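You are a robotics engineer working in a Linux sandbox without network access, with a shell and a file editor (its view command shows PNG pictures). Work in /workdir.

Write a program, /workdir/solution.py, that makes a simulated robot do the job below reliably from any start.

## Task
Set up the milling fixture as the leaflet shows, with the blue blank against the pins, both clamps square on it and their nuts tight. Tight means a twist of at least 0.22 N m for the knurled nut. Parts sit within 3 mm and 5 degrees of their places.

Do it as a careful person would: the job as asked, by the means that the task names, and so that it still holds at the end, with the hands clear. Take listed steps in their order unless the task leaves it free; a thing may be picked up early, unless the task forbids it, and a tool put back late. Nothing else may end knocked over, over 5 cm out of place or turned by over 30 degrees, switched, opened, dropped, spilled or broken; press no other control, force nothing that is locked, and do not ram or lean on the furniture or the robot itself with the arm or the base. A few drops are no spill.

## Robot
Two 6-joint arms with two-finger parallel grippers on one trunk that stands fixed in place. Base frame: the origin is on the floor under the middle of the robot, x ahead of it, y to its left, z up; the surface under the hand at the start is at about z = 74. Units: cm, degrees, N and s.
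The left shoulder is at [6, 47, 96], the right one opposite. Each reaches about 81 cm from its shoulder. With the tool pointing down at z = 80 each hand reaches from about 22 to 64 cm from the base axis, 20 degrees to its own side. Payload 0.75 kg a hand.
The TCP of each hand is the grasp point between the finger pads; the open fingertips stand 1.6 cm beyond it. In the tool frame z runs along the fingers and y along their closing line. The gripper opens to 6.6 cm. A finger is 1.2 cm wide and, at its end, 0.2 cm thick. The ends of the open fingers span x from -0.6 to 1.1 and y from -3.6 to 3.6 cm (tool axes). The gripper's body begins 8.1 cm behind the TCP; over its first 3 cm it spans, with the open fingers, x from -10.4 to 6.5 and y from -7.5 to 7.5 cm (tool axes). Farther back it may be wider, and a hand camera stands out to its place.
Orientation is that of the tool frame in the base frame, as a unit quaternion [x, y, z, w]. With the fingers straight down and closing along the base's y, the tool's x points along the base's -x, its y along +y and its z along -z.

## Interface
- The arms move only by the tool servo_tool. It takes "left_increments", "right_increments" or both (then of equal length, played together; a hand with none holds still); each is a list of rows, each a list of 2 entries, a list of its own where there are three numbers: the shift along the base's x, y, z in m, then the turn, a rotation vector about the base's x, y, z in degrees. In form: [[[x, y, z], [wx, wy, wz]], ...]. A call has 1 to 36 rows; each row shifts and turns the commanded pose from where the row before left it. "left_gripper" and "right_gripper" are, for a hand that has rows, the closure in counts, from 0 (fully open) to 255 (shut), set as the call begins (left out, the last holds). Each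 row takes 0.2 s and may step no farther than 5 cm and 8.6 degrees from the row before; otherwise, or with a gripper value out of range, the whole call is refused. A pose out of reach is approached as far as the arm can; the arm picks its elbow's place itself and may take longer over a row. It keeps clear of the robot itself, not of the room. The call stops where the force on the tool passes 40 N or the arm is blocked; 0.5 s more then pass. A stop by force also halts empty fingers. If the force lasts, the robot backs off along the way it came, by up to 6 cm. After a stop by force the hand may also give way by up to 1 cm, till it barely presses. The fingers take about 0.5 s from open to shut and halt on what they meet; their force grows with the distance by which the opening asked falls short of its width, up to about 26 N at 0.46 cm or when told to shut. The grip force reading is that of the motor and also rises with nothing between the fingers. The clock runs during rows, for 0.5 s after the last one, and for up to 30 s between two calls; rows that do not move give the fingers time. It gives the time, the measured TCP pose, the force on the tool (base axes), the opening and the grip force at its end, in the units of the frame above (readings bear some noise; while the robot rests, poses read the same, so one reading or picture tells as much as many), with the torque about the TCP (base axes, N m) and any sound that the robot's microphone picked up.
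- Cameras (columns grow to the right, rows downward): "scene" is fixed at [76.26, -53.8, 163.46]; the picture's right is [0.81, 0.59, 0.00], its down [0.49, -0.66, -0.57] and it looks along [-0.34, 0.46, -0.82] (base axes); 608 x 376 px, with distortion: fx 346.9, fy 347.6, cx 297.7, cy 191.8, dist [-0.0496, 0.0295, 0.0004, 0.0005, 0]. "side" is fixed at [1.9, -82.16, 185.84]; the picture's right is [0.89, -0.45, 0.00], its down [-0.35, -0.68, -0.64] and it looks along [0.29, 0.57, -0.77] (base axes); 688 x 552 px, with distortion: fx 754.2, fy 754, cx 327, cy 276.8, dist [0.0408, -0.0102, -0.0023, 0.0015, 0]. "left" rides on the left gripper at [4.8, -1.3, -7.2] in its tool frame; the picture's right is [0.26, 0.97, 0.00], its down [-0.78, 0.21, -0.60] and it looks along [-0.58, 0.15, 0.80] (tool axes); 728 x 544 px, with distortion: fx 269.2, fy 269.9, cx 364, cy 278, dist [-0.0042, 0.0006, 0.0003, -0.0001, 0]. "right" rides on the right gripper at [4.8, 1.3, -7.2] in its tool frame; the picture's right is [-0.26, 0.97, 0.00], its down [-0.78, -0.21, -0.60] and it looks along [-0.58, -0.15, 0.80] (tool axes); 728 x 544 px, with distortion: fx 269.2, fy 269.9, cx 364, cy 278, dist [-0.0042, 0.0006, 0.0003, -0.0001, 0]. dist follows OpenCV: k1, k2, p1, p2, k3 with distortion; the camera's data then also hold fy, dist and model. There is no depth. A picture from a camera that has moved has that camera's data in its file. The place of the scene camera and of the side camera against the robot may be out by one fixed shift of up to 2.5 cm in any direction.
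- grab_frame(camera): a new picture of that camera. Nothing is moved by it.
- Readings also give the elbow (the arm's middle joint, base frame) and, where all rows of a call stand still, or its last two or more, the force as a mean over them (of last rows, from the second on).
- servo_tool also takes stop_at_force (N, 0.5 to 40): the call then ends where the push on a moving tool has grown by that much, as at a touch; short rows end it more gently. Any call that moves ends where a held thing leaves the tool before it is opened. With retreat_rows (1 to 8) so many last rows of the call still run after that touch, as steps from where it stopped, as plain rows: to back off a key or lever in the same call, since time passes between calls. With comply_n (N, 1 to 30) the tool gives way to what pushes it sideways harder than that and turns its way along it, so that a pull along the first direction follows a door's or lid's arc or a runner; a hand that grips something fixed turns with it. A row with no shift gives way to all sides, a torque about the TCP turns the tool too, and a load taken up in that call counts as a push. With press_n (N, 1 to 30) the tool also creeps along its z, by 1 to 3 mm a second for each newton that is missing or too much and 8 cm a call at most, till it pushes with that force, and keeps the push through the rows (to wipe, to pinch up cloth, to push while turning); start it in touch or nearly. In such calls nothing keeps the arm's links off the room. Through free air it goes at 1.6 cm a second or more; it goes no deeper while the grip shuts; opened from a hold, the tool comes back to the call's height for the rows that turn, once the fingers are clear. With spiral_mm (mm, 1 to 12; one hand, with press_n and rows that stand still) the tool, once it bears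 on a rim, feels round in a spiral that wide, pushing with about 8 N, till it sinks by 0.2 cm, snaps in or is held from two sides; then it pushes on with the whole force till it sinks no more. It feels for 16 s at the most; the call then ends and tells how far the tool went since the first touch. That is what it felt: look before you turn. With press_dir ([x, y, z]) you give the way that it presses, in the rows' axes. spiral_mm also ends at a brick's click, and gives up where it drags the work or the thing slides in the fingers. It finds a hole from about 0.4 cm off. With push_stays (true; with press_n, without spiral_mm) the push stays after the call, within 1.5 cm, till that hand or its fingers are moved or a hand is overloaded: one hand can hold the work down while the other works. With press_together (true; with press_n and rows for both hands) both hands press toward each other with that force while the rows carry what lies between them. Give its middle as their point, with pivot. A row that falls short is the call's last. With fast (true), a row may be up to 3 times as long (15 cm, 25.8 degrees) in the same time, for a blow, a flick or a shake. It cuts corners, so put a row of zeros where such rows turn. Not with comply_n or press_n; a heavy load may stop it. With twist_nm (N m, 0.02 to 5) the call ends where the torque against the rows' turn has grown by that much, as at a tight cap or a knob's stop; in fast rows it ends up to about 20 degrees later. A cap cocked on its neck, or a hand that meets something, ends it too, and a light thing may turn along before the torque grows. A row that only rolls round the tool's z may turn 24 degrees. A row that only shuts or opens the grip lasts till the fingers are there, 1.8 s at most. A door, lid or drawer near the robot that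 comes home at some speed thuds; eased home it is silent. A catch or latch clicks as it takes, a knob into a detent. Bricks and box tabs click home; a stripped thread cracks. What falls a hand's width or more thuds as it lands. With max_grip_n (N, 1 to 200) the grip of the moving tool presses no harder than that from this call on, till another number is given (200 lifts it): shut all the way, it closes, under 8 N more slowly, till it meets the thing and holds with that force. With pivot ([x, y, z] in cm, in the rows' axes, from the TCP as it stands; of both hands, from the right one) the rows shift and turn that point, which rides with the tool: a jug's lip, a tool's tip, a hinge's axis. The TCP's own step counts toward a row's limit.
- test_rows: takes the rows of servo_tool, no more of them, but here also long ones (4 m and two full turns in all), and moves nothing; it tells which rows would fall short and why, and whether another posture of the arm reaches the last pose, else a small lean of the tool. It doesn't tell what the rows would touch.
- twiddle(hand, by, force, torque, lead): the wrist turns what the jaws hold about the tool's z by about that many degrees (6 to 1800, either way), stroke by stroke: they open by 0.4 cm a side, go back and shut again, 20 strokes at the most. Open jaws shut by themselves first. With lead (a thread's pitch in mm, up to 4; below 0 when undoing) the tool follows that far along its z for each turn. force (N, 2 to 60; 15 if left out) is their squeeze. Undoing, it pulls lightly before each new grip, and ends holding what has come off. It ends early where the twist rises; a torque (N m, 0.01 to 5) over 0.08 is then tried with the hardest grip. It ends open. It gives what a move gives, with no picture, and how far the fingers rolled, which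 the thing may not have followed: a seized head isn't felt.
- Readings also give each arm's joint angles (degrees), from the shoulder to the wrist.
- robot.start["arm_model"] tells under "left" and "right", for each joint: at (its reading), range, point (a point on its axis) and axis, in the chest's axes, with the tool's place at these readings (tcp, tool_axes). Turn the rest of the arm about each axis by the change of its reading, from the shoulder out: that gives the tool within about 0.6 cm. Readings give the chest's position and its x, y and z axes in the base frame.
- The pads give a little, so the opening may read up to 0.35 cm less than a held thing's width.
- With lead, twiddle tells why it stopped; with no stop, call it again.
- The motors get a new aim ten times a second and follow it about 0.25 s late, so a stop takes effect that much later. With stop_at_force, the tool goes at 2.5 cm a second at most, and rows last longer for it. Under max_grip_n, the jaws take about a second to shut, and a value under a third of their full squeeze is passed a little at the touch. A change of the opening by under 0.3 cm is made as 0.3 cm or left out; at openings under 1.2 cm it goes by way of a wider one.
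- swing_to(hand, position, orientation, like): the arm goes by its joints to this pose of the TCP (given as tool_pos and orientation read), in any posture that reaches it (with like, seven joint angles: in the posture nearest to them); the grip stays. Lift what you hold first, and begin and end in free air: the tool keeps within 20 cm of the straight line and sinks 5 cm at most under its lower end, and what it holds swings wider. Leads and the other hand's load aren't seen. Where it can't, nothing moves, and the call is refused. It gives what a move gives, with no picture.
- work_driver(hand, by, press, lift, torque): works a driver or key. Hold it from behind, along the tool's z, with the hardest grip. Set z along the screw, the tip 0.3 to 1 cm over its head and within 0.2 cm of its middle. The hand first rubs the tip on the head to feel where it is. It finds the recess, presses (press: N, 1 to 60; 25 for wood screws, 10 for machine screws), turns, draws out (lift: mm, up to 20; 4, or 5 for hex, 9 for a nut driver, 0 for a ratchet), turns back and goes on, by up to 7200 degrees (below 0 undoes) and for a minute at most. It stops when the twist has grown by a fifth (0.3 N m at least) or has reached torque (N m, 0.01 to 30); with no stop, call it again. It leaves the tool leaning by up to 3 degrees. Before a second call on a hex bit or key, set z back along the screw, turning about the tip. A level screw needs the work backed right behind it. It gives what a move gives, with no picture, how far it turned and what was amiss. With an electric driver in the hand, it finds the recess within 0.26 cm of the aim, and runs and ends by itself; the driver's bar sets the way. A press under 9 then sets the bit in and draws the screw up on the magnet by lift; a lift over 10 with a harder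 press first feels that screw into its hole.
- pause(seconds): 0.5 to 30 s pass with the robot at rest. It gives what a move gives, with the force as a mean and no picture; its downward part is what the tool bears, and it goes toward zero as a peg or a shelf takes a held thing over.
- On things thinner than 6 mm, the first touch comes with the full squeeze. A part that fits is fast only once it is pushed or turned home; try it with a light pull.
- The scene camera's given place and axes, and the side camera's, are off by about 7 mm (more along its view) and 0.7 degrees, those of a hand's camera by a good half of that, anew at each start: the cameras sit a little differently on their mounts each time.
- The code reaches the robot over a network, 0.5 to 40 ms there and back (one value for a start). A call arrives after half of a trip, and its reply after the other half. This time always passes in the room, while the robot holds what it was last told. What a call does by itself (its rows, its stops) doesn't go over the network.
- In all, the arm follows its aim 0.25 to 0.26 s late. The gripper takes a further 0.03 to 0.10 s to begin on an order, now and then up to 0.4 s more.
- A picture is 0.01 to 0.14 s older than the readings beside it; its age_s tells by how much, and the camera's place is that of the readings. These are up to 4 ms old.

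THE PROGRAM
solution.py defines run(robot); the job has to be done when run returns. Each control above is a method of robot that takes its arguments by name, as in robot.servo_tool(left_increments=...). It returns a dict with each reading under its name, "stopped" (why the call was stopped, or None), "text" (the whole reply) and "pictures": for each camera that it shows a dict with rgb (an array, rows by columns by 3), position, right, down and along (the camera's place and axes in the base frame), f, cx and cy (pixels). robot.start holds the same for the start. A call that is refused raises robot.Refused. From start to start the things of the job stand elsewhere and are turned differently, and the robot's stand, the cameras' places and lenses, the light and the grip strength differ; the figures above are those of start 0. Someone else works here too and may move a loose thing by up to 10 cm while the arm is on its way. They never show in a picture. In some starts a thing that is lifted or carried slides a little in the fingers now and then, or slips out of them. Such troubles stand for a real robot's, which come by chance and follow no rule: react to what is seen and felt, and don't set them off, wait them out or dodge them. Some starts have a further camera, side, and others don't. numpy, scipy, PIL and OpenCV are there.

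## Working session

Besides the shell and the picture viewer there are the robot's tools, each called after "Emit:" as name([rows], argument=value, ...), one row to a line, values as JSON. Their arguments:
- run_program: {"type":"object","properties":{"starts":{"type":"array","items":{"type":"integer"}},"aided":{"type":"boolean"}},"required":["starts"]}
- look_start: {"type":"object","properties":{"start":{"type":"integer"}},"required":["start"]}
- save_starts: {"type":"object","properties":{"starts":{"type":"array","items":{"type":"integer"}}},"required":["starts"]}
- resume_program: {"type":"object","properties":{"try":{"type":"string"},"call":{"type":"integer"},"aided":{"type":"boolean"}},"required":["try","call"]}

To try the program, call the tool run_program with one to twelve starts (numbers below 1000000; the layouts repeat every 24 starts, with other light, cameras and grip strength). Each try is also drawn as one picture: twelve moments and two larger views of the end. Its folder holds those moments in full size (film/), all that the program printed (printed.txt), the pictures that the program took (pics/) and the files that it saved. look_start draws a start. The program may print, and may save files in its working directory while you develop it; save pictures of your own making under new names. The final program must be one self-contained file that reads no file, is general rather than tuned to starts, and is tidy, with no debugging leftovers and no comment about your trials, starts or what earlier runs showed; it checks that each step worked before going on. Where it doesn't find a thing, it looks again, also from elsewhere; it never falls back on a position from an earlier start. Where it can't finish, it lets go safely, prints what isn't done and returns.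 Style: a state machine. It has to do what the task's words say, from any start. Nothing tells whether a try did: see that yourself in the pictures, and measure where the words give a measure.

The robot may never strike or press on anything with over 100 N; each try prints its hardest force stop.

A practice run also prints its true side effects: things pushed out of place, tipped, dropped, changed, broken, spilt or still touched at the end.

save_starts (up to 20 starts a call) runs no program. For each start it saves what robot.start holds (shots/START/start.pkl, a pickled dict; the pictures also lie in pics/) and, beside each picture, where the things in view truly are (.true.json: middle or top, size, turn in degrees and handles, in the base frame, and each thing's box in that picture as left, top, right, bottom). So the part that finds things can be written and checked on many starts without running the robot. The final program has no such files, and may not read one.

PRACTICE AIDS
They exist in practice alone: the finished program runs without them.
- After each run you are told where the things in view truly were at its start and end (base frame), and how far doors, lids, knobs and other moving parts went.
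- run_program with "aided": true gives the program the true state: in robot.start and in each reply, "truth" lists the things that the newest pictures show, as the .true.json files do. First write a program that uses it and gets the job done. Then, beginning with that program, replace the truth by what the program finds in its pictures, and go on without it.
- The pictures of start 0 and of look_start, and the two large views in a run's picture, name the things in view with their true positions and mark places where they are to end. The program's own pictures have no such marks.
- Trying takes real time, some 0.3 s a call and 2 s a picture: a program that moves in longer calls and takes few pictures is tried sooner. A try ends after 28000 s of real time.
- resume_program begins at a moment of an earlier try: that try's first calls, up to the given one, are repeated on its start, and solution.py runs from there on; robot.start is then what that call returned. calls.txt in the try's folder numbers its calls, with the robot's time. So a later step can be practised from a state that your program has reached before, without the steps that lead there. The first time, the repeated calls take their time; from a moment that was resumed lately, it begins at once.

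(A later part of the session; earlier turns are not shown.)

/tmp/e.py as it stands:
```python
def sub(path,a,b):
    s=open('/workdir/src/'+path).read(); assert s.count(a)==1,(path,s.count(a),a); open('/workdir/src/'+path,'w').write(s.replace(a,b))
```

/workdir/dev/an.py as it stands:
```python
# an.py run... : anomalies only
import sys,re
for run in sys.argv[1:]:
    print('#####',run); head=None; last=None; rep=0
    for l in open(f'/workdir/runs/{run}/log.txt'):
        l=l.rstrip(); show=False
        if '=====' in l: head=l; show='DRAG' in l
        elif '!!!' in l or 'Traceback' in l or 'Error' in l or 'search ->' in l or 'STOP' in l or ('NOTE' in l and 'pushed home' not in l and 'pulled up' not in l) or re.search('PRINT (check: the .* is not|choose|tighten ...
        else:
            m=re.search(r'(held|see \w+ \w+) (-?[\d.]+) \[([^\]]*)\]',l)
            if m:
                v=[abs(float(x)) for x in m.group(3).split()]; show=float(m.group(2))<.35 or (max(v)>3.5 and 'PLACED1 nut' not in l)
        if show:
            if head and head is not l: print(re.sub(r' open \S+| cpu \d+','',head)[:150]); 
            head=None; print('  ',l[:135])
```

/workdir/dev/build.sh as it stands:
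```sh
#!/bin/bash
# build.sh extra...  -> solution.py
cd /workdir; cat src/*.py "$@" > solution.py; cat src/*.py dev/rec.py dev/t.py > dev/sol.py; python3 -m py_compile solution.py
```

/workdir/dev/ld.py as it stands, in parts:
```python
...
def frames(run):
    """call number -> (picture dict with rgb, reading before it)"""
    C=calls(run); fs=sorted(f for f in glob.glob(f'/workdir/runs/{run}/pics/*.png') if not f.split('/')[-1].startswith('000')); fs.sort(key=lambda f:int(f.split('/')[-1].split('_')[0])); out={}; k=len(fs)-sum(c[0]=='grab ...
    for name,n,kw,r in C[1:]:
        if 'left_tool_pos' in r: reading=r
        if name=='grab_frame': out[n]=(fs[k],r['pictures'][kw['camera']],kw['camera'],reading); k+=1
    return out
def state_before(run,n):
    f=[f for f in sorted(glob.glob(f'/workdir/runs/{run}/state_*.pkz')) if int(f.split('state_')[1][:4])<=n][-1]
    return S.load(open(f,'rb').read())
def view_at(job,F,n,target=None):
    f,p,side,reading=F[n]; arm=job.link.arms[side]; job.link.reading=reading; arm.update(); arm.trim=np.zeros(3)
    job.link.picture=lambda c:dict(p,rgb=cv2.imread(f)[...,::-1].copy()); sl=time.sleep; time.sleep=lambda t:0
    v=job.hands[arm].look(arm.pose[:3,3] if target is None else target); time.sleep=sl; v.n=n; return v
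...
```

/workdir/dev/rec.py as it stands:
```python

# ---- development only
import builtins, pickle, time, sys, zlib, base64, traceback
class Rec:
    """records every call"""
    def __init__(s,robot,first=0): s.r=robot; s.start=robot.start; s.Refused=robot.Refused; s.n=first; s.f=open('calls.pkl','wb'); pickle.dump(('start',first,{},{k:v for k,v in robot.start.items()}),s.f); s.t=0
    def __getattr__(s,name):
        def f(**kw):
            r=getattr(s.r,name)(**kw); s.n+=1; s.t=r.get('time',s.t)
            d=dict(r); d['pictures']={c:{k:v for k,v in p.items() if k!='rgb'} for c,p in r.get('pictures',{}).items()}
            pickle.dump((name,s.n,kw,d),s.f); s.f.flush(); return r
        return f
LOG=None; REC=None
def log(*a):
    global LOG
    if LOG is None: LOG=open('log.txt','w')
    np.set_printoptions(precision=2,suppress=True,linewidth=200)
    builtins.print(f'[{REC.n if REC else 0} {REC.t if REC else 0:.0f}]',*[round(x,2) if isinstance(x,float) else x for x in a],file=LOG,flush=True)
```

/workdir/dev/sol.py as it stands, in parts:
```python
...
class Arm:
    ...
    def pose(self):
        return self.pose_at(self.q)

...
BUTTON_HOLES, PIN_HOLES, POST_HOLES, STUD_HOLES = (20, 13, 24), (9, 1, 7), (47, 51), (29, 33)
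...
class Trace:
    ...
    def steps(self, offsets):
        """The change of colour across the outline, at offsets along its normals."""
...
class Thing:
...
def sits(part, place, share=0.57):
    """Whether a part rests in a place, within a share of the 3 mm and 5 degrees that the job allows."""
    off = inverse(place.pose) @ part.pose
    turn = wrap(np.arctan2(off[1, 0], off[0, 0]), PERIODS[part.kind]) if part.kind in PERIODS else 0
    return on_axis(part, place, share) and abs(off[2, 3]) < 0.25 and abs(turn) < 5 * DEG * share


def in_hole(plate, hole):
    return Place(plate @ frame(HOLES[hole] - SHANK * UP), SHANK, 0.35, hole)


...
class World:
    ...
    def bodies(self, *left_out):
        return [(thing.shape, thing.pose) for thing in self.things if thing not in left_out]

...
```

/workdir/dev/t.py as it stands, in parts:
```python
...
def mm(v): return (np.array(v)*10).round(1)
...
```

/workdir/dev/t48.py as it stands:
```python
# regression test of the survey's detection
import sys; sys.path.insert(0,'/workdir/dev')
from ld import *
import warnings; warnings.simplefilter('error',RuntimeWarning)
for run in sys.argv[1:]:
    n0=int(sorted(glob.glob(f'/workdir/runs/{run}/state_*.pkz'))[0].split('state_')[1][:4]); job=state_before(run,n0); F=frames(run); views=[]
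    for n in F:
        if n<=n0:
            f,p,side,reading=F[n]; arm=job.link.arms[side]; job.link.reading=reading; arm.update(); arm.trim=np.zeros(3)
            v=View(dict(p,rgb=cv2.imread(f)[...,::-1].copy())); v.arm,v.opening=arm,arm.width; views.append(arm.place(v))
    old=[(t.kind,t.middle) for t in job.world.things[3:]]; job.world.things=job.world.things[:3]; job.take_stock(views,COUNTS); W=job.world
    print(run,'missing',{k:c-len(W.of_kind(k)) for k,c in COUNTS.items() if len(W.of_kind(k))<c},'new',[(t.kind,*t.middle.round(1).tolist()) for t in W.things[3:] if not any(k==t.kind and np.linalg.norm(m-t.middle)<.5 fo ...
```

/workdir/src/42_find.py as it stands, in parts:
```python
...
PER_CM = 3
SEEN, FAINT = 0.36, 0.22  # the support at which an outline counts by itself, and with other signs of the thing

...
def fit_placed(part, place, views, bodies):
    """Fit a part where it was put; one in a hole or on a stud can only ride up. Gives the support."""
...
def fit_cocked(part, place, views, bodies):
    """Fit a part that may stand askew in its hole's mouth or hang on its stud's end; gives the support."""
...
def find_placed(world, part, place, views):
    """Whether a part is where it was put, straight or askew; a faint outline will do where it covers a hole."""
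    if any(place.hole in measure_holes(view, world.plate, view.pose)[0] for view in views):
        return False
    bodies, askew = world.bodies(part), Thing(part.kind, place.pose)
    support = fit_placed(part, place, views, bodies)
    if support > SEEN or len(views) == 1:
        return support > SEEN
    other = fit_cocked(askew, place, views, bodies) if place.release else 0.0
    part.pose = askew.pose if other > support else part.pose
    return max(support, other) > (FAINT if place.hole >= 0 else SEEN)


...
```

```bash
cd /workdir; cat /tmp/e.py; python3 - <<'E'
exec(open('/tmp/e.py').read())
sub('42_find.py','''    support = fit_placed(part, place, views, bodies)
    if support > SEEN or len(views) == 1:
        return support > SEEN
    other = fit_cocked(askew, place, views, bodies) if place.release else 0.0
    part.pose = askew.pose if other > support else part.pose
    return max(support, other) > (FAINT if place.hole >= 0 else SEEN)
''','''    least = FAINT / np.sqrt(len(views)) if place.hole >= 0 else SEEN
    support = fit_placed(part, place, views, bodies)
    if support > SEEN or (support > least and sits(part, place)):
        return True
    if len(views) == 1 or not place.release:
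        return False
    other = fit_cocked(askew, place, views, bodies)
    part.pose = askew.pose if other > support else part.pose
    return max(support, other) > least
''')
sub('42_find.py','0.36, 0.22','0.36, 0.24')
E
bash dev/build.sh dev/rec.py dev/t.py dev/hook.py
cat > dev/t54.py <<'E'
from ld import *
for run,a,b in (('035_start68',122,128),('045_start77',117,123),('030_start51',135,141),('031_start55',138,144),('023_start32',129,137),('031_start54',125,131)):
    F=frames(run); ns=[n for n in sorted(F) if a<=n<=b]
    job=state_before(run,a); W=job.world; k=len(job.seated)
    if job.steps[k][0]!='button': print(run,'step',k); continue
    place=in_hole(W.plate,BUTTON_HOLES[k])
    part=min([t for t in W.things if t.kind=='button' and t not in job.seated],key=lambda t:np.linalg.norm(t.middle-place.pose[:3,3]))
    for s in ([ns[0]],ns[-3:]):
        views=[view_at(job,F,n,place.pose[:3,3]) for n in s]
        r=find_placed(W,part,place,views)
        sup=fit_placed(Thing('button',place.pose),place,views,W.bodies(part))
        print(run,k,s,r,sits(part,place),f'{sup:.2f}',mm((part.pose-place.pose)[:3,3]))
E
cd dev; python3 t54.py
```

```text
def sub(path,a,b):
    s=open('/workdir/src/'+path).read(); assert s.count(a)==1,(path,s.count(a),a); open('/workdir/src/'+path,'w').write(s.replace(a,b))
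035_start68 2 [122] True False 0.45 [-0.1  0.1  3. ]
035_start68 2 [124, 126, 128] True True 0.29 [0.1 0.  0.4]
045_start77 2 [117] True True 0.36 [-0.1 -0.1  1.2]
045_start77 2 [119, 121, 123] True True 0.16 [-0.  -0.2  0.7]
030_start51 2 [135] False False 0.16 [-0.1  0.1  9.9]
030_start51 2 [137, 139, 141] True False 0.02 [ 1.2  0.2 11. ]
031_start55 0 [138] False False 0.30 [0.1 0.  7.1]
031_start55 0 [140, 142, 144] True False 0.14 [-0.5 -1.9 11.6]
023_start32 2 [129] False False 0.19 [ 0.  -0.  -3.3]
023_start32 2 [133, 135, 137] True False 0.19 [ 1.1  0.4 11.1]
031_start54 1 [127] True True 0.45 [ 0.1 -0.1 -0.1]
031_start54 1 [127, 129, 131] True True 0.49 [ 0.1 -0.1  0.1]
```

```bash
cd /workdir; grep -H "pulled up" runs/045_*/log.txt | cut -c6-110; awk 'length>120' src/*.py; bash dev/build.sh dev/rec.py dev/t.py; cd dev; python3 dry.py 013_start0 | tail -5; python3 t48.py 032_start60 | tail -5; cd ..; bash dev/build.sh dev/rec.py dev/t.py dev/hook.py
```

```text
045_start72/log.txt:[447 697]  NOTE pulled up 0.54 [45.89 -5.82 82.35] h52 l-0 arc 307.5
045_start72/log.txt:[584 936]  NOTE pulled up 0.5 [ 45.95 -13.76  82.49] h47 l-0 arc 307.5
045_start73/log.txt:[567 873]  NOTE pulled up 0.42 [56.04  3.64 82.57] h-35 l35 arc 97.5
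045_start73/log.txt:[785 1181]  NOTE pulled up 0.46 [56.03 -4.76 82.64] h47 l35 arc 112.5
045_start74/log.txt:[481 800]  NOTE pulled up 0.39 [47.47 13.5  82.64] h-33 l1 arc 307.5
045_start74/log.txt:[613 1046]  NOTE pulled up 0.41 [46.89  5.8  82.34] h-39 l-0 arc 307.5
045_start75/log.txt:[504 787]  NOTE pulled up 0.47 [46.39 13.63 82.57] h-33 l-0 arc 307.5
045_start75/log.txt:[652 1042]  NOTE pulled up 0.45 [46.4   5.54 82.49] h-40 l-0 arc 307.5
045_start76/log.txt:[532 825]  NOTE pulled up 0.51 [51.31  4.81 82.72] h-37 l26 arc 142.5
045_start76/log.txt:[726 1106]  NOTE pulled up 0.46 [51.37 -3.39 82.31] h51 l25 arc 127.5
045_start78/log.txt:[500 803]  NOTE pulled up 0.45 [46.2  -5.43 82.48] h53 l-0 arc 307.5
045_start78/log.txt:[642 1053]  NOTE pulled up 0.43 [ 46.27 -13.45  82.49] h47 l0 arc 307.5
045_start79/log.txt:[545 820]  NOTE pulled up 0.5 [50.9   4.17 82.65] h-37 l25 arc 142.5
045_start79/log.txt:[731 1102]  NOTE pulled up 0.46 [50.94 -3.97 82.77] h51 l30 arc 142.5
013_start0 12s sim 574 buR25 buR18 buL45(5) piR18 piL18 piL45 poR18 poR18 blR25 clR10 clR0 waR0 waR0 nuR0 [r308] nuR0 [r308]
032_start60 missing {} new []
```

Emit:
run_program(starts=[80,81,82,83,84,85,86,87,88,89,90,91])

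```text
start 80: the program ran to its end; ended at 1026 s after 612 calls; force stops 0; side effects: none; picture: runs/046_start80/film.png
truly, at the start (base frame, cm): rest button middle [35.8, 12.6, 75.3], turned 128.0 degrees; rest button middle [27.2, 15.2, 75.3], turned 39.0 degrees; rest button middle [32.5, 44.7, 75.3], turned 87.0 degrees; locating pin middle [31.2, 34.9, 75.8], turned -108.0 degrees; locating pin middle [30.1, 28.5, 75.8], turned 177.0 degrees; locating pin middle [45.4, 26.0, 75.8], turned 144.0 degrees; heel post middle [32.8, 22.7, 75.9], turned -132.0 degrees; heel post middle [27.9, 47.2, 75.9], turned -113.0 degrees; blued blank middle [65.2, -10.9, 74.6], turned 99.0 degrees; strap clamp middle [42.1, -7.2, 74.6], turned -97.0 degrees; thick washer middle [38.1, -16.0, 75.9], turned -98.0 degrees; strap clamp middle [47.8, -17.9, 74.6], turned 25.0 degrees; thick washer middle [37.3, -21.9, 75.9], turned -98.0 degrees; knurled nut middle [31.0, -20.2, 74.8], turned -84.0 degrees; knurled nut middle [47.3, -27.5, 74.8], turned -17.0 degrees; washer board middle [37.7, -19.0, 75.0], turned -98.0 degrees
truly, at the end (base frame, cm): rest button middle [44.0, 14.0, 76.3], turned 119.0 degrees; rest button middle [42.0, 10.0, 76.3], turned 55.0 degrees; rest button middle [44.0, 6.0, 76.3], turned -159.0 degrees; locating pin middle [40.0, 4.0, 76.8], turned 141.0 degrees; locating pin middle [40.0, 16.0, 76.8], turned 145.0 degrees; locating pin middle [42.0, 18.0, 76.8], turned 135.0 degrees; heel post middle [50.0, 14.0, 76.9], turned -25.0 degrees; heel post middle [50.0, 6.0, 76.9], turned 139.0 degrees; blued blank middle [42.6, 9.8, 78.2], turned 90.0 degrees; strap clamp middle [47.0, 14.0, 79.4], turned -88.0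 degrees; thick washer middle [46.0, 13.9, 80.2], turned -141.0 degrees; strap clamp middle [47.1, 5.9, 79.4], turned -89.0 degrees; thick washer middle [46.0, 5.9, 80.2], turned -157.0 degrees; knurled nut middle [46.0, 14.0, 81.2], turned -7.0 degrees; knurled nut middle [46.0, 6.0, 81.2], turned 28.0 degrees; pin stand middle [44.0, 37.0, 75.1], turned -90.0 degrees

start 81: the program ran to its end; ended at 1037 s after 644 calls; force stops 0; side effects: none; picture: runs/046_start81/film.png
truly, at the start (base frame, cm): rest button middle [33.8, 22.8, 75.3], turned -6.0 degrees; rest button middle [32.2, 7.3, 75.3], turned 178.0 degrees; rest button middle [57.9, 6.8, 75.3], turned 44.0 degrees; locating pin middle [59.5, 13.5, 75.8], turned 144.0 degrees; locating pin middle [45.4, 17.8, 76.6], turned -98.0 degrees; locating pin middle [33.7, -0.8, 75.8], turned -104.0 degrees; heel post middle [29.0, 9.4, 75.9], turned -75.0 degrees; heel post middle [30.1, -2.1, 75.9], turned -107.0 degrees; blued blank middle [55.0, -39.5, 74.6], turned 65.0 degrees; strap clamp middle [44.0, -28.2, 74.6], turned 102.0 degrees; thick washer middle [30.1, -35.0, 75.9], turned -68.0 degrees; strap clamp middle [41.2, -36.5, 74.6], turned 165.0 degrees; thick washer middle [32.4, -40.5, 75.9], turned -68.0 degrees; knurled nut middle [35.5, -52.7, 74.8], turned -107.0 degrees; knurled nut middle [41.1, -48.6, 74.8], turned 176.0 degrees; washer board middle [31.2, -37.8, 75.0], turned -68.0 degrees
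truly, at the end (base frame, cm): rest button middle [44.0, -14.0, 76.3], turned -95.0 degrees; rest button middle [44.0, -6.0, 76.3], turned 105.0 degrees; rest button middle [42.0, -10.0, 76.3], turned 15.0 degrees; locating pin middle [40.0, -16.0, 76.8], turned 75.0 degrees; locating pin middle [40.0, -4.0, 76.8], turned -175.0 degrees; locating pin middle [42.0, -2.0, 76.8], turned -105.0 degrees; heel post middle [50.0, -14.0, 76.9], turned -136.0 degrees; heel post middle [50.0, -6.0, 76.9], turned -163.0 degrees; blued blank middle [42.6, -10.2, 78.2], turned 90.0 degrees; strap clamp middle [47.3, -6.1, 79.4], turned -90.0 degrees; thick washer middle [46.0, -6.1, 80.2], turned -127.0 degrees; strap clamp middle [47.2, -14.0, 79.4], turned -88.0 degrees; thick washer middle [46.0, -14.1, 80.2], turned -37.0 degrees; knurled nut middle [46.0, -14.0, 81.2], turned -109.0 degrees; knurled nut middle [46.0, -6.0, 81.2], turned -130.0 degrees; washer board middle [31.3, -37.8, 75.0], turned -68.0 degrees

start 82: the program ran to its end; ended at 1148 s after 744 calls; force stops 0; side effects: none; picture: runs/046_start82/film.png
truly, at the start (base frame, cm): rest button middle [67.0, 18.6, 75.3], turned 68.0 degrees; rest button middle [38.1, 24.2, 75.3], turned 52.0 degrees; rest button middle [44.1, 17.2, 75.3], turned 38.0 degrees; locating pin middle [39.2, 30.6, 75.8], turned -154.0 degrees; locating pin middle [59.4, 27.9, 76.6], turned -90.0 degrees; locating pin middle [37.8, 16.8, 75.8], turned 21.0 degrees; heel post middle [61.7, 43.5, 75.9], turned 21.0 degrees; heel post middle [68.2, 10.0, 75.9], turned -45.0 degrees; blued blank middle [66.0, -22.2, 74.6], turned 81.0 degrees; strap clamp middle [51.3, -14.9, 74.6], turned -93.0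 degrees; thick washer middle [41.3, -16.1, 75.9], turned -108.0 degrees; strap clamp middle [55.1, -29.7, 74.6], turned -91.0 degrees; thick washer middle [39.5, -21.8, 75.9], turned -108.0 degrees; knurled nut middle [53.0, -38.3, 74.8], turned -34.0 degrees; knurled nut middle [70.3, -36.8, 74.8], turned 109.0 degrees; washer board middle [40.4, -19.0, 75.0], turned -108.0 degrees
truly, at the end (base frame, cm): rest button middle [52.0, 0.0, 76.3], turned 36.0 degrees; rest button middle [54.0, -4.0, 76.3], turned 130.0 degrees; rest button middle [54.0, 4.0, 76.3], turned 100.0 degrees; locating pin middle [50.0, -6.0, 76.8], turned -105.0 degrees; locating pin middle [50.0, 6.0, 76.8], turned -56.0 degrees; locating pin middle [52.0, 8.0, 76.8], turned 66.0 degrees; heel post middle [60.0, -4.0, 76.9], turned 36.0 degrees; heel post middle [60.0, 4.0, 76.9], turned -75.0 degrees; blued blank middle [52.6, -0.2, 78.2], turned 90.0 degrees; strap clamp middle [57.2, 4.0, 79.4], turned -90.0 degrees; thick washer middle [55.9, 4.0, 80.2], turned -18.0 degrees; strap clamp middle [57.1, -3.9, 79.4], turned -90.0 degrees; thick washer middle [56.0, -4.1, 80.2], turned -33.0 degrees; knurled nut middle [56.0, 4.0, 81.2], turned 30.0 degrees; knurled nut middle [56.0, -4.0, 81.2], turned 86.0 degrees; washer board middle [40.4, -19.0, 75.0], turned -108.0 degrees

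start 83: the program ran to its end; ended at 1155 s after 764 calls; force stops 0; side effects: none; picture: runs/046_start83/film.png
truly, at the start (base frame, cm): rest button middle [37.1, 43.4, 75.3], turned 27.0 degrees; rest button middle [37.4, 8.9, 75.3], turned 103.0 degrees; rest button middle [32.6, 34.1, 75.3], turned 72.0 degrees; locating pin middle [75.0, 32.2, 75.8], turned -127.0 degrees; locating pin middle [63.2, 16.4, 75.8], turned -59.0 degrees; locating pin middle [42.0, 16.3, 75.8], turned 37.0 degrees; heel post middle [62.7, 29.5, 75.9], turned -170.0 degrees; heel post middle [37.6, 22.8, 75.9], turned -57.0 degrees; blued blank middle [66.1, -29.3, 74.6], turned -128.0 degrees; strap clamp middle [48.8, -18.4, 74.6], turned -93.0 degrees; thick washer middle [37.8, -17.2, 75.9], turned -100.0 degrees; strap clamp middle [59.6, -16.4, 74.6], turned -93.0 degrees; thick washer middle [36.7, -23.1, 75.9], turned -100.0 degrees; knurled nut middle [38.0, -30.8, 74.8], turned 110.0 degrees; knurled nut middle [48.4, -35.1, 74.8], turned 117.0 degrees; washer board middle [37.3, -20.2, 75.0], turned -100.0 degrees
truly, at the end (base frame, cm): rest button middle [49.0, 4.0, 76.3], turned 75.0 degrees; rest button middle [47.0, 0.0, 76.3], turned 130.0 degrees; locating pin middle [45.0, -6.0, 76.8], turned -135.0 degrees; locating pin middle [45.0, 6.0, 76.8], turned -15.0 degrees; locating pin middle [47.0, 8.0, 76.8], turned 75.0 degrees; heel post middle [55.0, -4.0, 76.9], turned 127.0 degrees; heel post middle [55.0, 4.0, 76.9], turned -74.0 degrees; blued blank middle [47.6, -0.2, 78.2], turned -90.0 degrees; strap clamp middle [52.3, -4.1, 79.4], turned -89.0 degrees; strap clamp middle [52.1, 4.0, 79.4], turned -90.0 degrees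; thick washer middle [51.0, -4.1, 80.2], turned 176.0 degrees; knurled nut middle [51.0, 4.0, 81.2], turned 13.0 degrees; knurled nut middle [51.0, -4.0, 81.2], turned 44.0 degrees; pin stand middle [49.0, 27.0, 75.1], turned -90.0 degrees; washer board middle [37.1, -20.2, 75.0], turned -101.0 degrees

start 84: the program ran to its end; ended at 1118 s after 676 calls; force stops 0; side effects: none; picture: runs/046_start84/film.png
truly, at the start (base frame, cm): rest button middle [65.2, 24.8, 75.3], turned 128.0 degrees; rest button middle [64.7, 28.6, 75.3], turned -72.0 degrees; rest button middle [33.1, 49.7, 75.3], turned 117.0 degrees; locating pin middle [44.9, 46.1, 75.8], turned 52.0 degrees; locating pin middle [57.1, 39.2, 75.8], turned 141.0 degrees; locating pin middle [43.9, 31.2, 76.6], turned -92.0 degrees; heel post middle [62.3, 5.4, 75.9], turned 120.0 degrees; heel post middle [30.4, 23.7, 75.9], turned -152.0 degrees; blued blank middle [62.3, -18.5, 74.6], turned -71.0 degrees; strap clamp middle [43.6, -6.4, 74.6], turned 75.0 degrees; thick washer middle [35.7, -16.5, 75.9], turned -92.0 degrees; strap clamp middle [50.4, -18.4, 74.6], turned -117.0 degrees; thick washer middle [35.5, -22.5, 75.9], turned -92.0 degrees; knurled nut middle [34.7, -29.5, 74.8], turned 158.0 degrees; knurled nut middle [41.2, -29.7, 74.8], turned -139.0 degrees; washer board middle [35.6, -19.5, 75.0], turned -92.0 degrees
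truly, at the end (base frame, cm): rest button middle [44.0, 6.0, 76.3], turned 121.0 degrees; rest button middle [44.0, 14.0, 76.3], turned -83.0 degrees; rest button middle [42.0, 10.0, 76.3], turned -3.0 degrees; locating pin middle [40.0, 4.0, 76.8], turned -45.0 degrees; locating pin middle [40.0, 16.0, 76.8], turned 172.0 degrees; locating pin middle [42.0, 18.0, 76.8], turned -45.0 degrees; heel post middle [50.0, 14.0, 76.9], turned 61.0 degrees; heel post middle [50.0, 6.0, 76.9], turned -48.0 degrees; blued blank middle [42.6, 9.9, 78.2], turned -90.0 degrees; strap clamp middle [47.2, 13.9, 79.4], turned -90.0 degrees; thick washer middle [45.9, 14.0, 80.2], turned -92.0 degrees; strap clamp middle [47.1, 6.0, 79.4], turned -89.0 degrees; thick washer middle [46.0, 5.9, 80.2], turned 163.0 degrees; knurled nut middle [46.0, 6.0, 81.2], turned -161.0 degrees; knurled nut middle [46.0, 14.0, 81.2], turned 120.0 degrees; pin stand middle [44.0, 35.7, 75.1], turned -92.0 degrees

start 85: the program ran to its end; ended at 972 s after 586 calls; force stops 0; side effects: none; picture: runs/046_start85/film.png
truly, at the start (base frame, cm): rest button middle [53.7, 24.4, 75.3], turned 143.0 degrees; rest button middle [54.4, 43.0, 75.3], turned 53.0 degrees; rest button middle [59.8, 36.4, 75.3], turned 162.0 degrees; locating pin middle [28.9, 43.0, 75.8], turned 142.0 degrees; locating pin middle [44.7, 27.5, 75.8], turned -120.0 degrees; locating pin middle [33.9, 24.3, 75.8], turned -54.0 degrees; heel post middle [30.7, 31.3, 75.9], turned 81.0 degrees; heel post middle [29.4, 20.9, 75.9], turned 118.0 degrees; blued blank middle [55.1, -22.0, 74.6], turned 168.0 degrees; strap clamp middle [42.8, -5.3, 74.6], turned -66.0 degrees; thick washer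 middle [31.4, -16.6, 75.9], turned -78.0 degrees; strap clamp middle [52.5, -14.4, 74.6], turned -112.0 degrees; thick washer middle [32.6, -22.5, 75.9], turned -78.0 degrees; knurled nut middle [48.1, -34.9, 74.8], turned 51.0 degrees; knurled nut middle [54.4, -33.1, 74.8], turned -51.0 degrees; washer board middle [32.0, -19.6, 75.0], turned -78.0 degrees
truly, at the end (base frame, cm): rest button middle [44.0, 14.0, 76.3], turned -172.0 degrees; rest button middle [44.0, 6.0, 76.3], turned -13.0 degrees; rest button middle [42.0, 10.0, 76.3], turned 132.0 degrees; locating pin middle [40.0, 4.0, 76.8], turned -165.0 degrees; locating pin middle [42.0, 18.0, 76.8], turned -118.0 degrees; locating pin middle [40.0, 16.0, 76.8], turned 75.0 degrees; heel post middle [50.0, 6.0, 76.9], turned -173.0 degrees; heel post middle [50.0, 14.0, 76.9], turned 103.0 degrees; blued blank middle [42.6, 9.8, 78.2], turned -90.0 degrees; strap clamp middle [47.1, 13.9, 79.4], turned -90.0 degrees; thick washer middle [46.0, 14.0, 80.2], turned -18.0 degrees; strap clamp middle [47.1, 6.0, 79.4], turned -90.0 degrees; thick washer middle [46.0, 5.9, 80.2], turned -137.0 degrees; knurled nut middle [46.0, 6.0, 81.2], turned -5.0 degrees; knurled nut middle [46.0, 14.0, 81.2], turned -121.0 degrees; pin stand middle [44.0, 37.0, 75.1], turned -90.0 degrees

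start 86: the program ran to its end; ended at 1113 s after 735 calls; force stops 0; side effects: none; picture: runs/046_start86/film.png
truly, at the start (base frame, cm): rest button middle [30.1, -6.4, 75.3], turned 98.0 degrees; rest button middle [35.1, 16.7, 75.3], turned -174.0 degrees; rest button middle [69.0, 26.3, 75.3], turned 180.0 degrees; locating pin middle [67.1, 12.4, 75.8], turned 57.0 degrees; locating pin middle [58.1, 10.2, 75.8], turned 37.0 degrees; locating pin middle [36.6, 8.3, 75.8], turned -13.0 degrees; heel post middle [47.5, 32.2, 75.9], turned -3.0 degrees; heel post middle [49.0, 10.2, 75.9], turned 7.0 degrees; blued blank middle [62.9, -28.8, 74.6], turned -48.0 degrees; strap clamp middle [35.7, -18.4, 74.6], turned 33.0 degrees; thick washer middle [47.8, -26.1, 75.9], turned -93.0 degrees; strap clamp middle [62.0, -15.6, 74.6], turned -6.0 degrees; thick washer middle [47.5, -32.1, 75.9], turned -93.0 degrees; knurled nut middle [47.7, -44.6, 74.8], turned -117.0 degrees; knurled nut middle [60.5, -44.5, 74.8], turned -174.0 degrees; washer board middle [47.6, -29.1, 75.0], turned -93.0 degrees
truly, at the end (base frame, cm): rest button middle [49.0, -1.0, 76.3], turned 113.0 degrees; rest button middle [47.0, -5.0, 76.3], turned -114.0 degrees; rest button middle [49.0, -9.0, 76.3], turned -165.0 degrees; locating pin middle [45.0, -11.0, 76.8], turned 15.0 degrees; locating pin middle [45.0, 1.0, 76.8], turned 75.0 degrees; locating pin middle [47.0, 3.0, 76.8], turned 17.0 degrees; heel post middle [55.0, -9.0, 76.9], turned -108.0 degrees; heel post middle [55.0, -1.0, 76.9], turned -63.0 degrees; blued blank middle [47.6, -5.3, 78.2], turned 90.0 degrees; strap clamp middle [52.0, -1.1, 79.4], turned -89.0 degrees;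 thick washer middle [51.0, -1.1, 80.2], turned -38.0 degrees; strap clamp middle [52.2, -9.1, 79.4], turned -89.0 degrees; thick washer middle [51.0, -9.1, 80.2], turned -77.0 degrees; knurled nut middle [51.0, -1.0, 81.2], turned -80.0 degrees; knurled nut middle [51.0, -9.0, 81.2], turned 178.0 degrees; washer board middle [47.6, -29.1, 75.0], turned -93.0 degrees

start 87: the program ran to its end; ended at 980 s after 643 calls; force stops 0; side effects: none; picture: runs/046_start87/film.png
truly, at the start (base frame, cm): rest button middle [31.7, 1.4, 75.3], turned -172.0 degrees; rest button middle [54.2, 2.8, 75.3], turned -40.0 degrees; rest button middle [44.1, 13.3, 75.3], turned 21.0 degrees; locating pin middle [55.2, 29.8, 75.8], turned -98.0 degrees; locating pin middle [55.4, 14.3, 75.8], turned 55.0 degrees; locating pin middle [34.9, 21.1, 76.6], turned -107.0 degrees; heel post middle [55.5, 9.9, 75.9], turned 33.0 degrees; heel post middle [38.1, 12.1, 75.9], turned -49.0 degrees; blued blank middle [68.8, -35.9, 74.6], turned 53.0 degrees; strap clamp middle [58.1, -12.0, 74.6], turned 0.0 degrees; thick washer middle [41.3, -22.0, 75.9], turned -93.0 degrees; strap clamp middle [53.6, -19.6, 74.6], turned -84.0 degrees; thick washer middle [41.0, -28.0, 75.9], turned -93.0 degrees; knurled nut middle [33.6, -32.3, 74.8], turned -118.0 degrees; knurled nut middle [53.9, -36.4, 74.8], turned -83.0 degrees; pin stand middle [36.3, 25.4, 75.1], turned -107.0 degrees
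truly, at the end (base frame, cm): rest button middle [42.0, -5.0, 76.3], turned 178.0 degrees; rest button middle [44.0, -1.0, 76.3], turned -54.0 degrees; rest button middle [44.0, -9.0, 76.3], turned 81.0 degrees; locating pin middle [40.0, -11.0, 76.8], turned -105.0 degrees; locating pin middle [42.0, 3.0, 76.8], turned 43.0 degrees; locating pin middle [40.0, 1.0, 76.8], turned 116.0 degrees; heel post middle [50.0, -1.0, 76.9], turned 16.0 degrees; heel post middle [50.0, -9.0, 76.9], turned -18.0 degrees; blued blank middle [42.6, -5.2, 78.2], turned 90.0 degrees; strap clamp middle [47.1, -0.9, 79.4], turned -90.0 degrees; thick washer middle [46.0, -1.1, 80.2], turned 13.0 degrees; strap clamp middle [47.1, -9.0, 79.4], turned -90.0 degrees; thick washer middle [45.9, -9.1, 80.2], turned -152.0 degrees; knurled nut middle [46.0, -1.0, 81.2], turned 138.0 degrees; knurled nut middle [46.0, -9.0, 81.2], turned -89.0 degrees; pin stand middle [36.2, 25.5, 75.1], turned -108.0 degrees

start 88: the program ran to its end; ended at 1034 s after 641 calls; force stops 0; side effects: none; picture: runs/046_start88/film.png
truly, at the start (base frame, cm): rest button middle [62.8, 20.8, 75.3], turned -160.0 degrees; rest button middle [61.9, 8.2, 75.3], turned 47.0 degrees; rest button middle [33.3, 17.8, 75.3], turned -34.0 degrees; locating pin middle [37.9, 43.7, 76.6], turned -115.0 degrees; locating pin middle [26.7, 45.3, 74.7], turned -112.0 degrees; locating pin middle [38.3, 23.6, 75.8], turned 33.0 degrees; heel post middle [35.5, 27.3, 75.9], turned 41.0 degrees; heel post middle [28.3, 3.9, 75.9], turned 51.0 degrees; blued blank middle [60.0, -13.4, 74.6], turned 89.0 degrees; strap clamp middle [43.4, -9.0, 74.6], turned 66.0 degrees; thick washer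 middle [31.8, -9.8, 75.9], turned -96.0 degrees; strap clamp middle [45.8, -19.8, 74.6], turned -100.0 degrees; thick washer middle [31.2, -15.8, 75.9], turned -96.0 degrees; knurled nut middle [42.7, -28.5, 74.8], turned -56.0 degrees; knurled nut middle [52.3, -28.2, 74.8], turned -40.0 degrees; pin stand middle [36.1, 39.6, 75.1], turned -115.0 degrees
truly, at the end (base frame, cm): rest button middle [44.0, 14.0, 76.3], turned -65.0 degrees; locating pin middle [40.0, 16.0, 76.8], turned -165.0 degrees; locating pin middle [40.0, 4.0, 76.8], turned 158.0 degrees; locating pin middle [42.0, 18.0, 76.8], turned 105.0 degrees; heel post middle [50.0, 14.0, 76.9], turned 135.0 degrees; heel post middle [50.0, 6.0, 76.9], turned 94.0 degrees; blued blank middle [42.6, 9.8, 78.2], turned 90.0 degrees; strap clamp middle [47.2, 14.0, 79.4], turned -89.0 degrees; thick washer middle [46.0, 13.9, 80.2], turned -51.0 degrees; strap clamp middle [47.2, 5.9, 79.4], turned -89.0 degrees; thick washer middle [46.0, 6.0, 80.2], turned -126.0 degrees; knurled nut middle [46.0, 14.0, 81.2], turned -151.0 degrees; knurled nut middle [46.0, 6.0, 81.2], turned -106.0 degrees; pin stand middle [36.0, 39.6, 75.1], turned -115.0 degrees; washer board middle [31.5, -12.8, 75.0], turned -96.0 degrees

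start 89: the program ran to its end; ended at 1133 s after 749 calls; force stops 0; side effects: none; picture: runs/046_start89/film.png
truly, at the start (base frame, cm): rest button middle [60.7, 11.8, 75.3], turned -177.0 degrees; rest button middle [60.5, 16.7, 75.3], turned -64.0 degrees; rest button middle [66.6, 18.3, 75.3], turned -3.0 degrees; locating pin middle [44.7, 44.4, 75.8], turned -172.0 degrees; locating pin middle [37.7, 35.9, 75.8], turned 124.0 degrees; locating pin middle [39.8, 21.9, 75.8], turned 63.0 degrees; heel post middle [32.7, 14.5, 75.9], turned -63.0 degrees; heel post middle [32.4, 11.0, 75.9], turned 126.0 degrees; blued blank middle [63.7, -22.8, 74.6], turned -103.0 degrees; strap clamp middle [61.7, -6.2, 74.6], turned 150.0 degrees; thick washer middle [36.3, -15.2, 75.9], turned -76.0 degrees; strap clamp middle [51.3, -18.0, 74.6], turned -92.0 degrees; thick washer middle [37.7, -21.0, 75.9], turned -76.0 degrees; knurled nut middle [38.5, -33.9, 74.8], turned 161.0 degrees; knurled nut middle [56.1, -38.4, 74.8], turned -8.0 degrees; washer board middle [37.0, -18.1, 75.0], turned -76.0 degrees
truly, at the end (base frame, cm): rest button middle [49.0, 1.0, 76.3], turned 170.0 degrees; rest button middle [49.0, 9.0, 76.3], turned -75.0 degrees; rest button middle [47.0, 5.0, 76.3], turned -5.0 degrees; locating pin middle [45.0, -1.0, 76.8], turned 105.0 degrees; locating pin middle [45.0, 11.0, 76.8], turned 102.0 degrees; locating pin middle [47.0, 13.0, 76.8], turned 100.0 degrees; heel post middle [55.0, 1.0, 76.9], turned -81.0 degrees; heel post middle [55.0, 9.0, 76.9], turned -162.0 degrees; blued blank middle [47.6, 4.8, 78.2], turned -90.0 degrees; strap clamp middle [52.2, 9.0, 79.4], turned -89.0 degrees;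 strap clamp middle [52.1, 0.9, 79.4], turned -89.0 degrees; thick washer middle [51.0, 0.9, 80.2], turned -17.0 degrees; knurled nut middle [51.0, 9.0, 81.2], turned 56.0 degrees; knurled nut middle [51.0, 1.0, 81.2], turned -77.0 degrees; pin stand middle [49.0, 32.0, 75.1], turned -90.0 degrees; washer board middle [37.0, -18.1, 75.0], turned -76.0 degrees

start 90: the program ran to its end; ended at 1033 s after 636 calls; force stops 0; side effects: none; picture: runs/046_start90/film.png
truly, at the start (base frame, cm): rest button middle [33.0, 8.4, 75.3], turned -64.0 degrees; rest button middle [60.2, 23.1, 75.3], turned -134.0 degrees; rest button middle [28.0, -9.4, 75.3], turned -84.0 degrees; locating pin middle [33.9, 32.1, 75.8], turned -160.0 degrees; locating pin middle [46.6, 15.6, 76.6], turned -92.0 degrees; locating pin middle [46.4, 11.1, 76.6], turned -92.0 degrees; heel post middle [59.1, 13.2, 75.9], turned 78.0 degrees; heel post middle [59.0, -6.4, 75.9], turned 100.0 degrees; blued blank middle [62.5, -44.2, 74.6], turned 158.0 degrees; strap clamp middle [41.3, -27.7, 74.6], turned 173.0 degrees; thick washer middle [32.2, -26.8, 75.9], turned -92.0 degrees; strap clamp middle [50.6, -32.3, 74.6], turned -59.0 degrees; thick washer middle [32.0, -32.8, 75.9], turned -92.0 degrees; knurled nut middle [31.0, -46.7, 74.8], turned -66.0 degrees; knurled nut middle [47.3, -53.0, 74.8], turned 135.0 degrees; pin stand middle [46.6, 15.6, 75.1], turned -92.0 degrees
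truly, at the end (base frame, cm): rest button middle [42.0, -10.0, 76.3], turned -77.0 degrees; rest button middle [44.0, -14.0, 76.3], turned -119.0 degrees; rest button middle [44.0, -6.0, 76.3], turned -164.0 degrees; locating pin middle [40.0, -16.0, 76.8], turned 105.0 degrees; locating pin middle [40.0, -4.0, 76.8], turned -165.0 degrees; locating pin middle [42.0, -2.0, 76.8], turned -93.0 degrees; heel post middle [50.0, -14.0, 76.9], turned -43.0 degrees; heel post middle [50.0, -6.0, 76.9], turned 163.0 degrees; blued blank middle [42.6, -10.2, 78.2], turned -90.0 degrees; strap clamp middle [47.2, -5.9, 79.4], turned -90.0 degrees; thick washer middle [46.0, -6.1, 80.2], turned -91.0 degrees; strap clamp middle [47.1, -14.1, 79.4], turned -89.0 degrees; thick washer middle [46.0, -14.1, 80.2], turned -106.0 degrees; knurled nut middle [46.0, -6.0, 81.2], turned -177.0 degrees; knurled nut middle [46.0, -14.0, 81.2], turned 131.0 degrees; washer board middle [32.1, -29.8, 75.0], turned -92.0 degrees

start 91: the program ran to its end; ended at 1128 s after 731 calls; force stops 0; side effects: none; picture: runs/046_start91/film.png
truly, at the start (base frame, cm): rest button middle [37.8, 5.8, 75.3], turned -32.0 degrees; rest button middle [31.7, -2.6, 75.3], turned -89.0 degrees; rest button middle [42.0, 14.5, 75.3], turned 7.0 degrees; locating pin middle [65.2, 30.8, 75.8], turned 52.0 degrees; locating pin middle [52.9, 38.1, 75.8], turned -31.0 degrees; locating pin middle [49.0, 22.5, 76.6], turned -90.0 degrees; heel post middle [59.5, 21.2, 75.9], turned -156.0 degrees; heel post middle [40.8, 38.2, 75.9], turned 178.0 degrees; blued blank middle [70.1, -27.7, 74.6], turned -50.0 degrees; strap clamp middle [54.6, -19.0, 74.6], turned 84.0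 degrees; thick washer middle [36.7, -23.6, 75.9], turned -59.0 degrees; strap clamp middle [54.4, -24.8, 74.6], turned -86.0 degrees; thick washer middle [39.8, -28.7, 75.9], turned -59.0 degrees; knurled nut middle [48.8, -33.1, 74.8], turned 23.0 degrees; knurled nut middle [60.0, -29.8, 74.8], turned 2.0 degrees; pin stand middle [49.0, 27.0, 75.1], turned -90.0 degrees
truly, at the end (base frame, cm): rest button middle [49.0, 4.0, 76.3], turned -4.0 degrees; rest button middle [49.0, -4.0, 76.3], turned -135.0 degrees; rest button middle [47.0, 0.0, 76.3], turned 33.0 degrees; locating pin middle [45.0, 6.0, 76.8], turned 75.0 degrees; locating pin middle [45.0, -6.0, 76.8], turned -123.0 degrees; locating pin middle [47.0, 8.0, 76.8], turned -92.0 degrees; heel post middle [55.0, 4.0, 76.9], turned 117.0 degrees; heel post middle [55.0, -4.0, 76.9], turned 85.0 degrees; blued blank middle [47.6, -0.3, 78.2], turned 90.0 degrees; strap clamp middle [52.1, 4.0, 79.4], turned -89.0 degrees; thick washer middle [51.0, 3.9, 80.2], turned 45.0 degrees; strap clamp middle [52.1, -4.0, 79.4], turned -89.0 degrees; thick washer middle [51.0, -4.1, 80.2], turned 1.0 degrees; knurled nut middle [51.0, -4.0, 81.2], turned 44.0 degrees; knurled nut middle [51.0, 4.0, 81.2], turned -57.0 degrees; washer board middle [38.3, -26.2, 75.0], turned -59.0 degrees
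```

```bash
cd /workdir; python3 dev/an.py $(cd runs; ls -d 046_*) | cut -c1-200; grep -H "pulled up" runs/046_*/log.txt | awk '{print $1,$6}' | cut -c6- | tr '\n' ' '; cat runs/046_*/printed.txt | head
```

```text
##### 046_start80
[103 150] ===== 2 button [31.86 44.94 75.34] left cost 1.4 pick [31.86 44.9  77.29] h-90 l18 drop [43.62  6.37 78.61] h-30 l18 
   [105 156]  see PICK button 0.06 [ 8.1 -1.8  1.1] 0.0 trim [0. 0. 0.]
   [111 168] search -> CHOOSE [44.56 10.39 76.35] [('button', 33.4, 54.7, 74.7)]
   [217 312] ===== DRAG blank [ 64.87 -10.44  74.56] right 2.52 [ 65.83 -16.59  76.98] h27 l32 [-8.99  0.5   0.  ]
   [230 340] search -> CHOOSE [44.56 10.39 76.35] [('blank', 59.5, -10.7, 74.5)]
##### 046_start81
[194 290] ===== 6 post [30.44 -2.39 75.92] right cost 0.2 pick [30.46 -2.35 77.57] h60 l18 drop [50.4  -6.31 78.87] h-0 l18 
   [204 310]  held 0.68 [ 2.8  0.1 11. ] [-0.5  2.6  0.2] trim [ 0.3 -0.2  0.1] w 1.24 [0.27, 0.24, 0.34, 0.46, 0.37, 0.65, 0.68, 0.65, 0.
[286 421] ===== 10 clamp [ 41.49 -36.84  74.53] right cost 0.2 pick [ 41.34 -37.4   75.73] h-105 l0 drop [ 48.11 -14.3   80.51] h-0 l0 
   [293 444] !!! TROUBLE place stopped in row 7 (right hand): the held thing left the tool; the commanded pose is now the measured one
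   [302 457] search -> CHOOSE [ 45.34 -10.29  76.31] [('clamp', 44.0, -36.6, 74.5)]
##### 046_start82
   [234 351] ===== DRAG blank [ 65.85 -21.63  74.46] right 1.52 [ 65.07 -27.73  76.88] h18 l25 [-3.18 -5.09  0.  ]
   [246 377] search -> CHOOSE [54.64  0.56 76.26] [('blank', 63.5, -25.7, 74.3)]
##### 046_start83
[222 312] ===== 8 blank [ 66.28 -29.25  74.62] right cost 1.9 pick [ 66.18 -29.38  76.06] h52 l25 drop [47.55 -0.29 79.68] h90 l25 
   [251 354] !!! TROUBLE check the blank does not sit in its place
[291 414] ===== 9 clamp [34.02  8.98 74.54] left cost 0.6 pick [34.03  9.02 75.98] h68 l25 drop [52.17  4.09 80.88] h0 l25 
   [315 452] !!! TROUBLE check the clamp does not sit in its place
##### 046_start84
[66 86] ===== 0 button [66.01 24.37 75.41] left cost 1.3 pick [65.9  24.37 77.4 ] h-0 l25 drop [44.68 13.75 78.7 ] h-0 l25 
   [68 104]  see PICK button 0.04 [-2.1 -4.2 -1.3] 0.0 trim [0. 0. 0.]
   [74 113] search -> CHOOSE [45.77  9.74 76.41] [('button', 34.0, 49.4, 75.4), ('button', 65.6, 28.3, 75.4), ('button', 57.9, 20.2, 74.7)
   [253 372] ===== DRAG blank [ 62.97 -18.87  74.59] right 1.45 [ 65.08 -24.69  77.01] h21 l25 [-5.38 -2.66  0.  ]
   [266 399] search -> CHOOSE [45.77  9.74 76.41] [('blank', 59.6, -20.8, 74.5)]
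##### 046_start85
##### 046_start86
   [236 347] ===== DRAG clamp [ 62.6  -15.17  74.58] right 1.94 [ 62.81 -12.14  77.01] h32 l32 [ 0.97 -5.92  0.  ]
   [248 370] search -> CHOOSE [50.53 -4.64 76.35] [('clamp', 36.4, -18.2, 74.5), ('clamp', 64.1, -20.0, 74.6)]
   [248 370] ===== DRAG clamp [ 64.1  -20.03  74.56] right 1.38 [ 64.24 -19.79  76.98] h25 l25 [-3.01 -5.19  0.  ]
   [260 392] search -> CHOOSE [50.53 -4.64 76.35] [('clamp', 36.4, -18.2, 74.5), ('clamp', 61.4, -24.5, 74.6)]
##### 046_start87
[463 689] ===== 14 nut [ 53.8  -36.3   74.73] right cost 0.0 pick [ 54.16 -36.2   75.93] h15 l0 drop [46.13 -8.64 82.91] h45 l0 
   [499 728] !!! TROUBLE place the nut did not go in
##### 046_start88
[144 206] ===== 5 pin [27.24 44.81 74.65] left cost 9.8 pick [27.18 44.84 75.7 ] h-24 l-10 drop [33.93 14.   75.72] h-0 l-10 RELAY
   [146 214]  see PICK pin 0.51 [ 1.   3.7 -1.6] 1.1 trim [0. 0. 0.]
##### 046_start89
[64 86] ===== 0 button [60.78 11.36 75.34] left cost 1.5 pick [60.56 11.42 77.33] h-15 l30 drop [48.77  8.8  78.73] h-16 l30 
   [66 104]  see PICK button 0.03 [-6.6 -1.7 -0.7] 0.0 trim [0. 0. 0.]
   [72 114] search -> CHOOSE [49.94  4.72 76.43] [('button', 60.5, 16.3, 75.4), ('button', 66.7, 17.8, 75.4), ('button', 64.5, 16.0, 74.7)
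[112 161] ===== 2 button [64.54 16.02 74.73] left cost 16.0 pick [64.24 16.34 76.01] h-39 l35 drop [36.79  5.97 75.95] h-68 l-10 RELAY
   [116 172]  took NOTE rough [-0.4  1.1  0.5] w 2.48
   [119 178]  held 0.00 [-0. -0.  0.] [0. 0. 0.] trim [ 0.4 -0.2 -0.1] w 2.48 []
   [125 184]  see CHECK button 0.68 [  5.2 -10.6   2.5] -1.0 trim [0.5 0.2 0. ]
[142 214] ===== 3 pin [39.93 21.74 75.95] left cost 0.2 pick [39.94 21.7  77.7 ] h-75 l18 drop [47.06 12.73 78.99] h-46 l18 
   [152 238]  held 0.33 [-0.5  0.   1.2] [-0.2  0.3  0.1] trim [ 0.  -0.1 -0.2] w 1.22 [0.33, 0.33, 0.17, 0.26, 0.35, 0.24, 0.33, 0.28, 0.
##### 046_start90
##### 046_start91
   [242 344] ===== DRAG blank [ 69.87 -28.32  74.6 ] right 2.53 [ 66.02 -23.51  77.03] h21 l25 [-0.58 -8.98  0.  ]
   [244 348]  see DRAG blank 0.20 [-8.5 37.7  1.4] -3.4 trim [0. 0. 0.]
   [250 358] search -> CHOOSE [49.96 -0.41 76.39] [('blank', 71.8, -20.8, 74.6)]
   [250 358] ===== DRAG blank [ 71.76 -20.79  74.59] right 4.93 [ 67.92 -15.86  76.99] h27 l37 [-4.94 -7.53  0.  ]
   [262 381] search -> CHOOSE [49.96 -0.41 76.39] [('blank', 68.6, -25.7, 74.6)]
046_start80/log.txt:[474 0.51 046_start80/log.txt:[602 0.47 046_start81/log.txt:[493 0.47 046_start81/log.txt:[634 0.48 046_start82/log.txt:[549 0.5 046_start82/log.txt:[733 0.51 046_start83/log.txt:[559 0.49 046_start83/log.txt:[753 0.57 046_start84/log.txt:[522 0.48 046_start84/log.txt:[666 0.51 046_start85/log.txt:[441 0.37 046_start85/log.txt:[576 0.36 046_start86/log.txt:[539 0.58 046_start86/log.txt:[725 0.5 046_start87/log.txt:[460 0.45 046_start87/log.txt:[633 0.46 046_start88/log.txt:[494 0.5 046_start88/log.txt:[631 0.45 046_start89/log.txt:[539 0.42 046_start89/log.txt:[739 0.5 046_start90/log.txt:[483 0.59 046_start90/log.txt:[626 0.51 046_start91/log.txt:[563 0.4 046_start91/log.txt:[721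 0.36 
```

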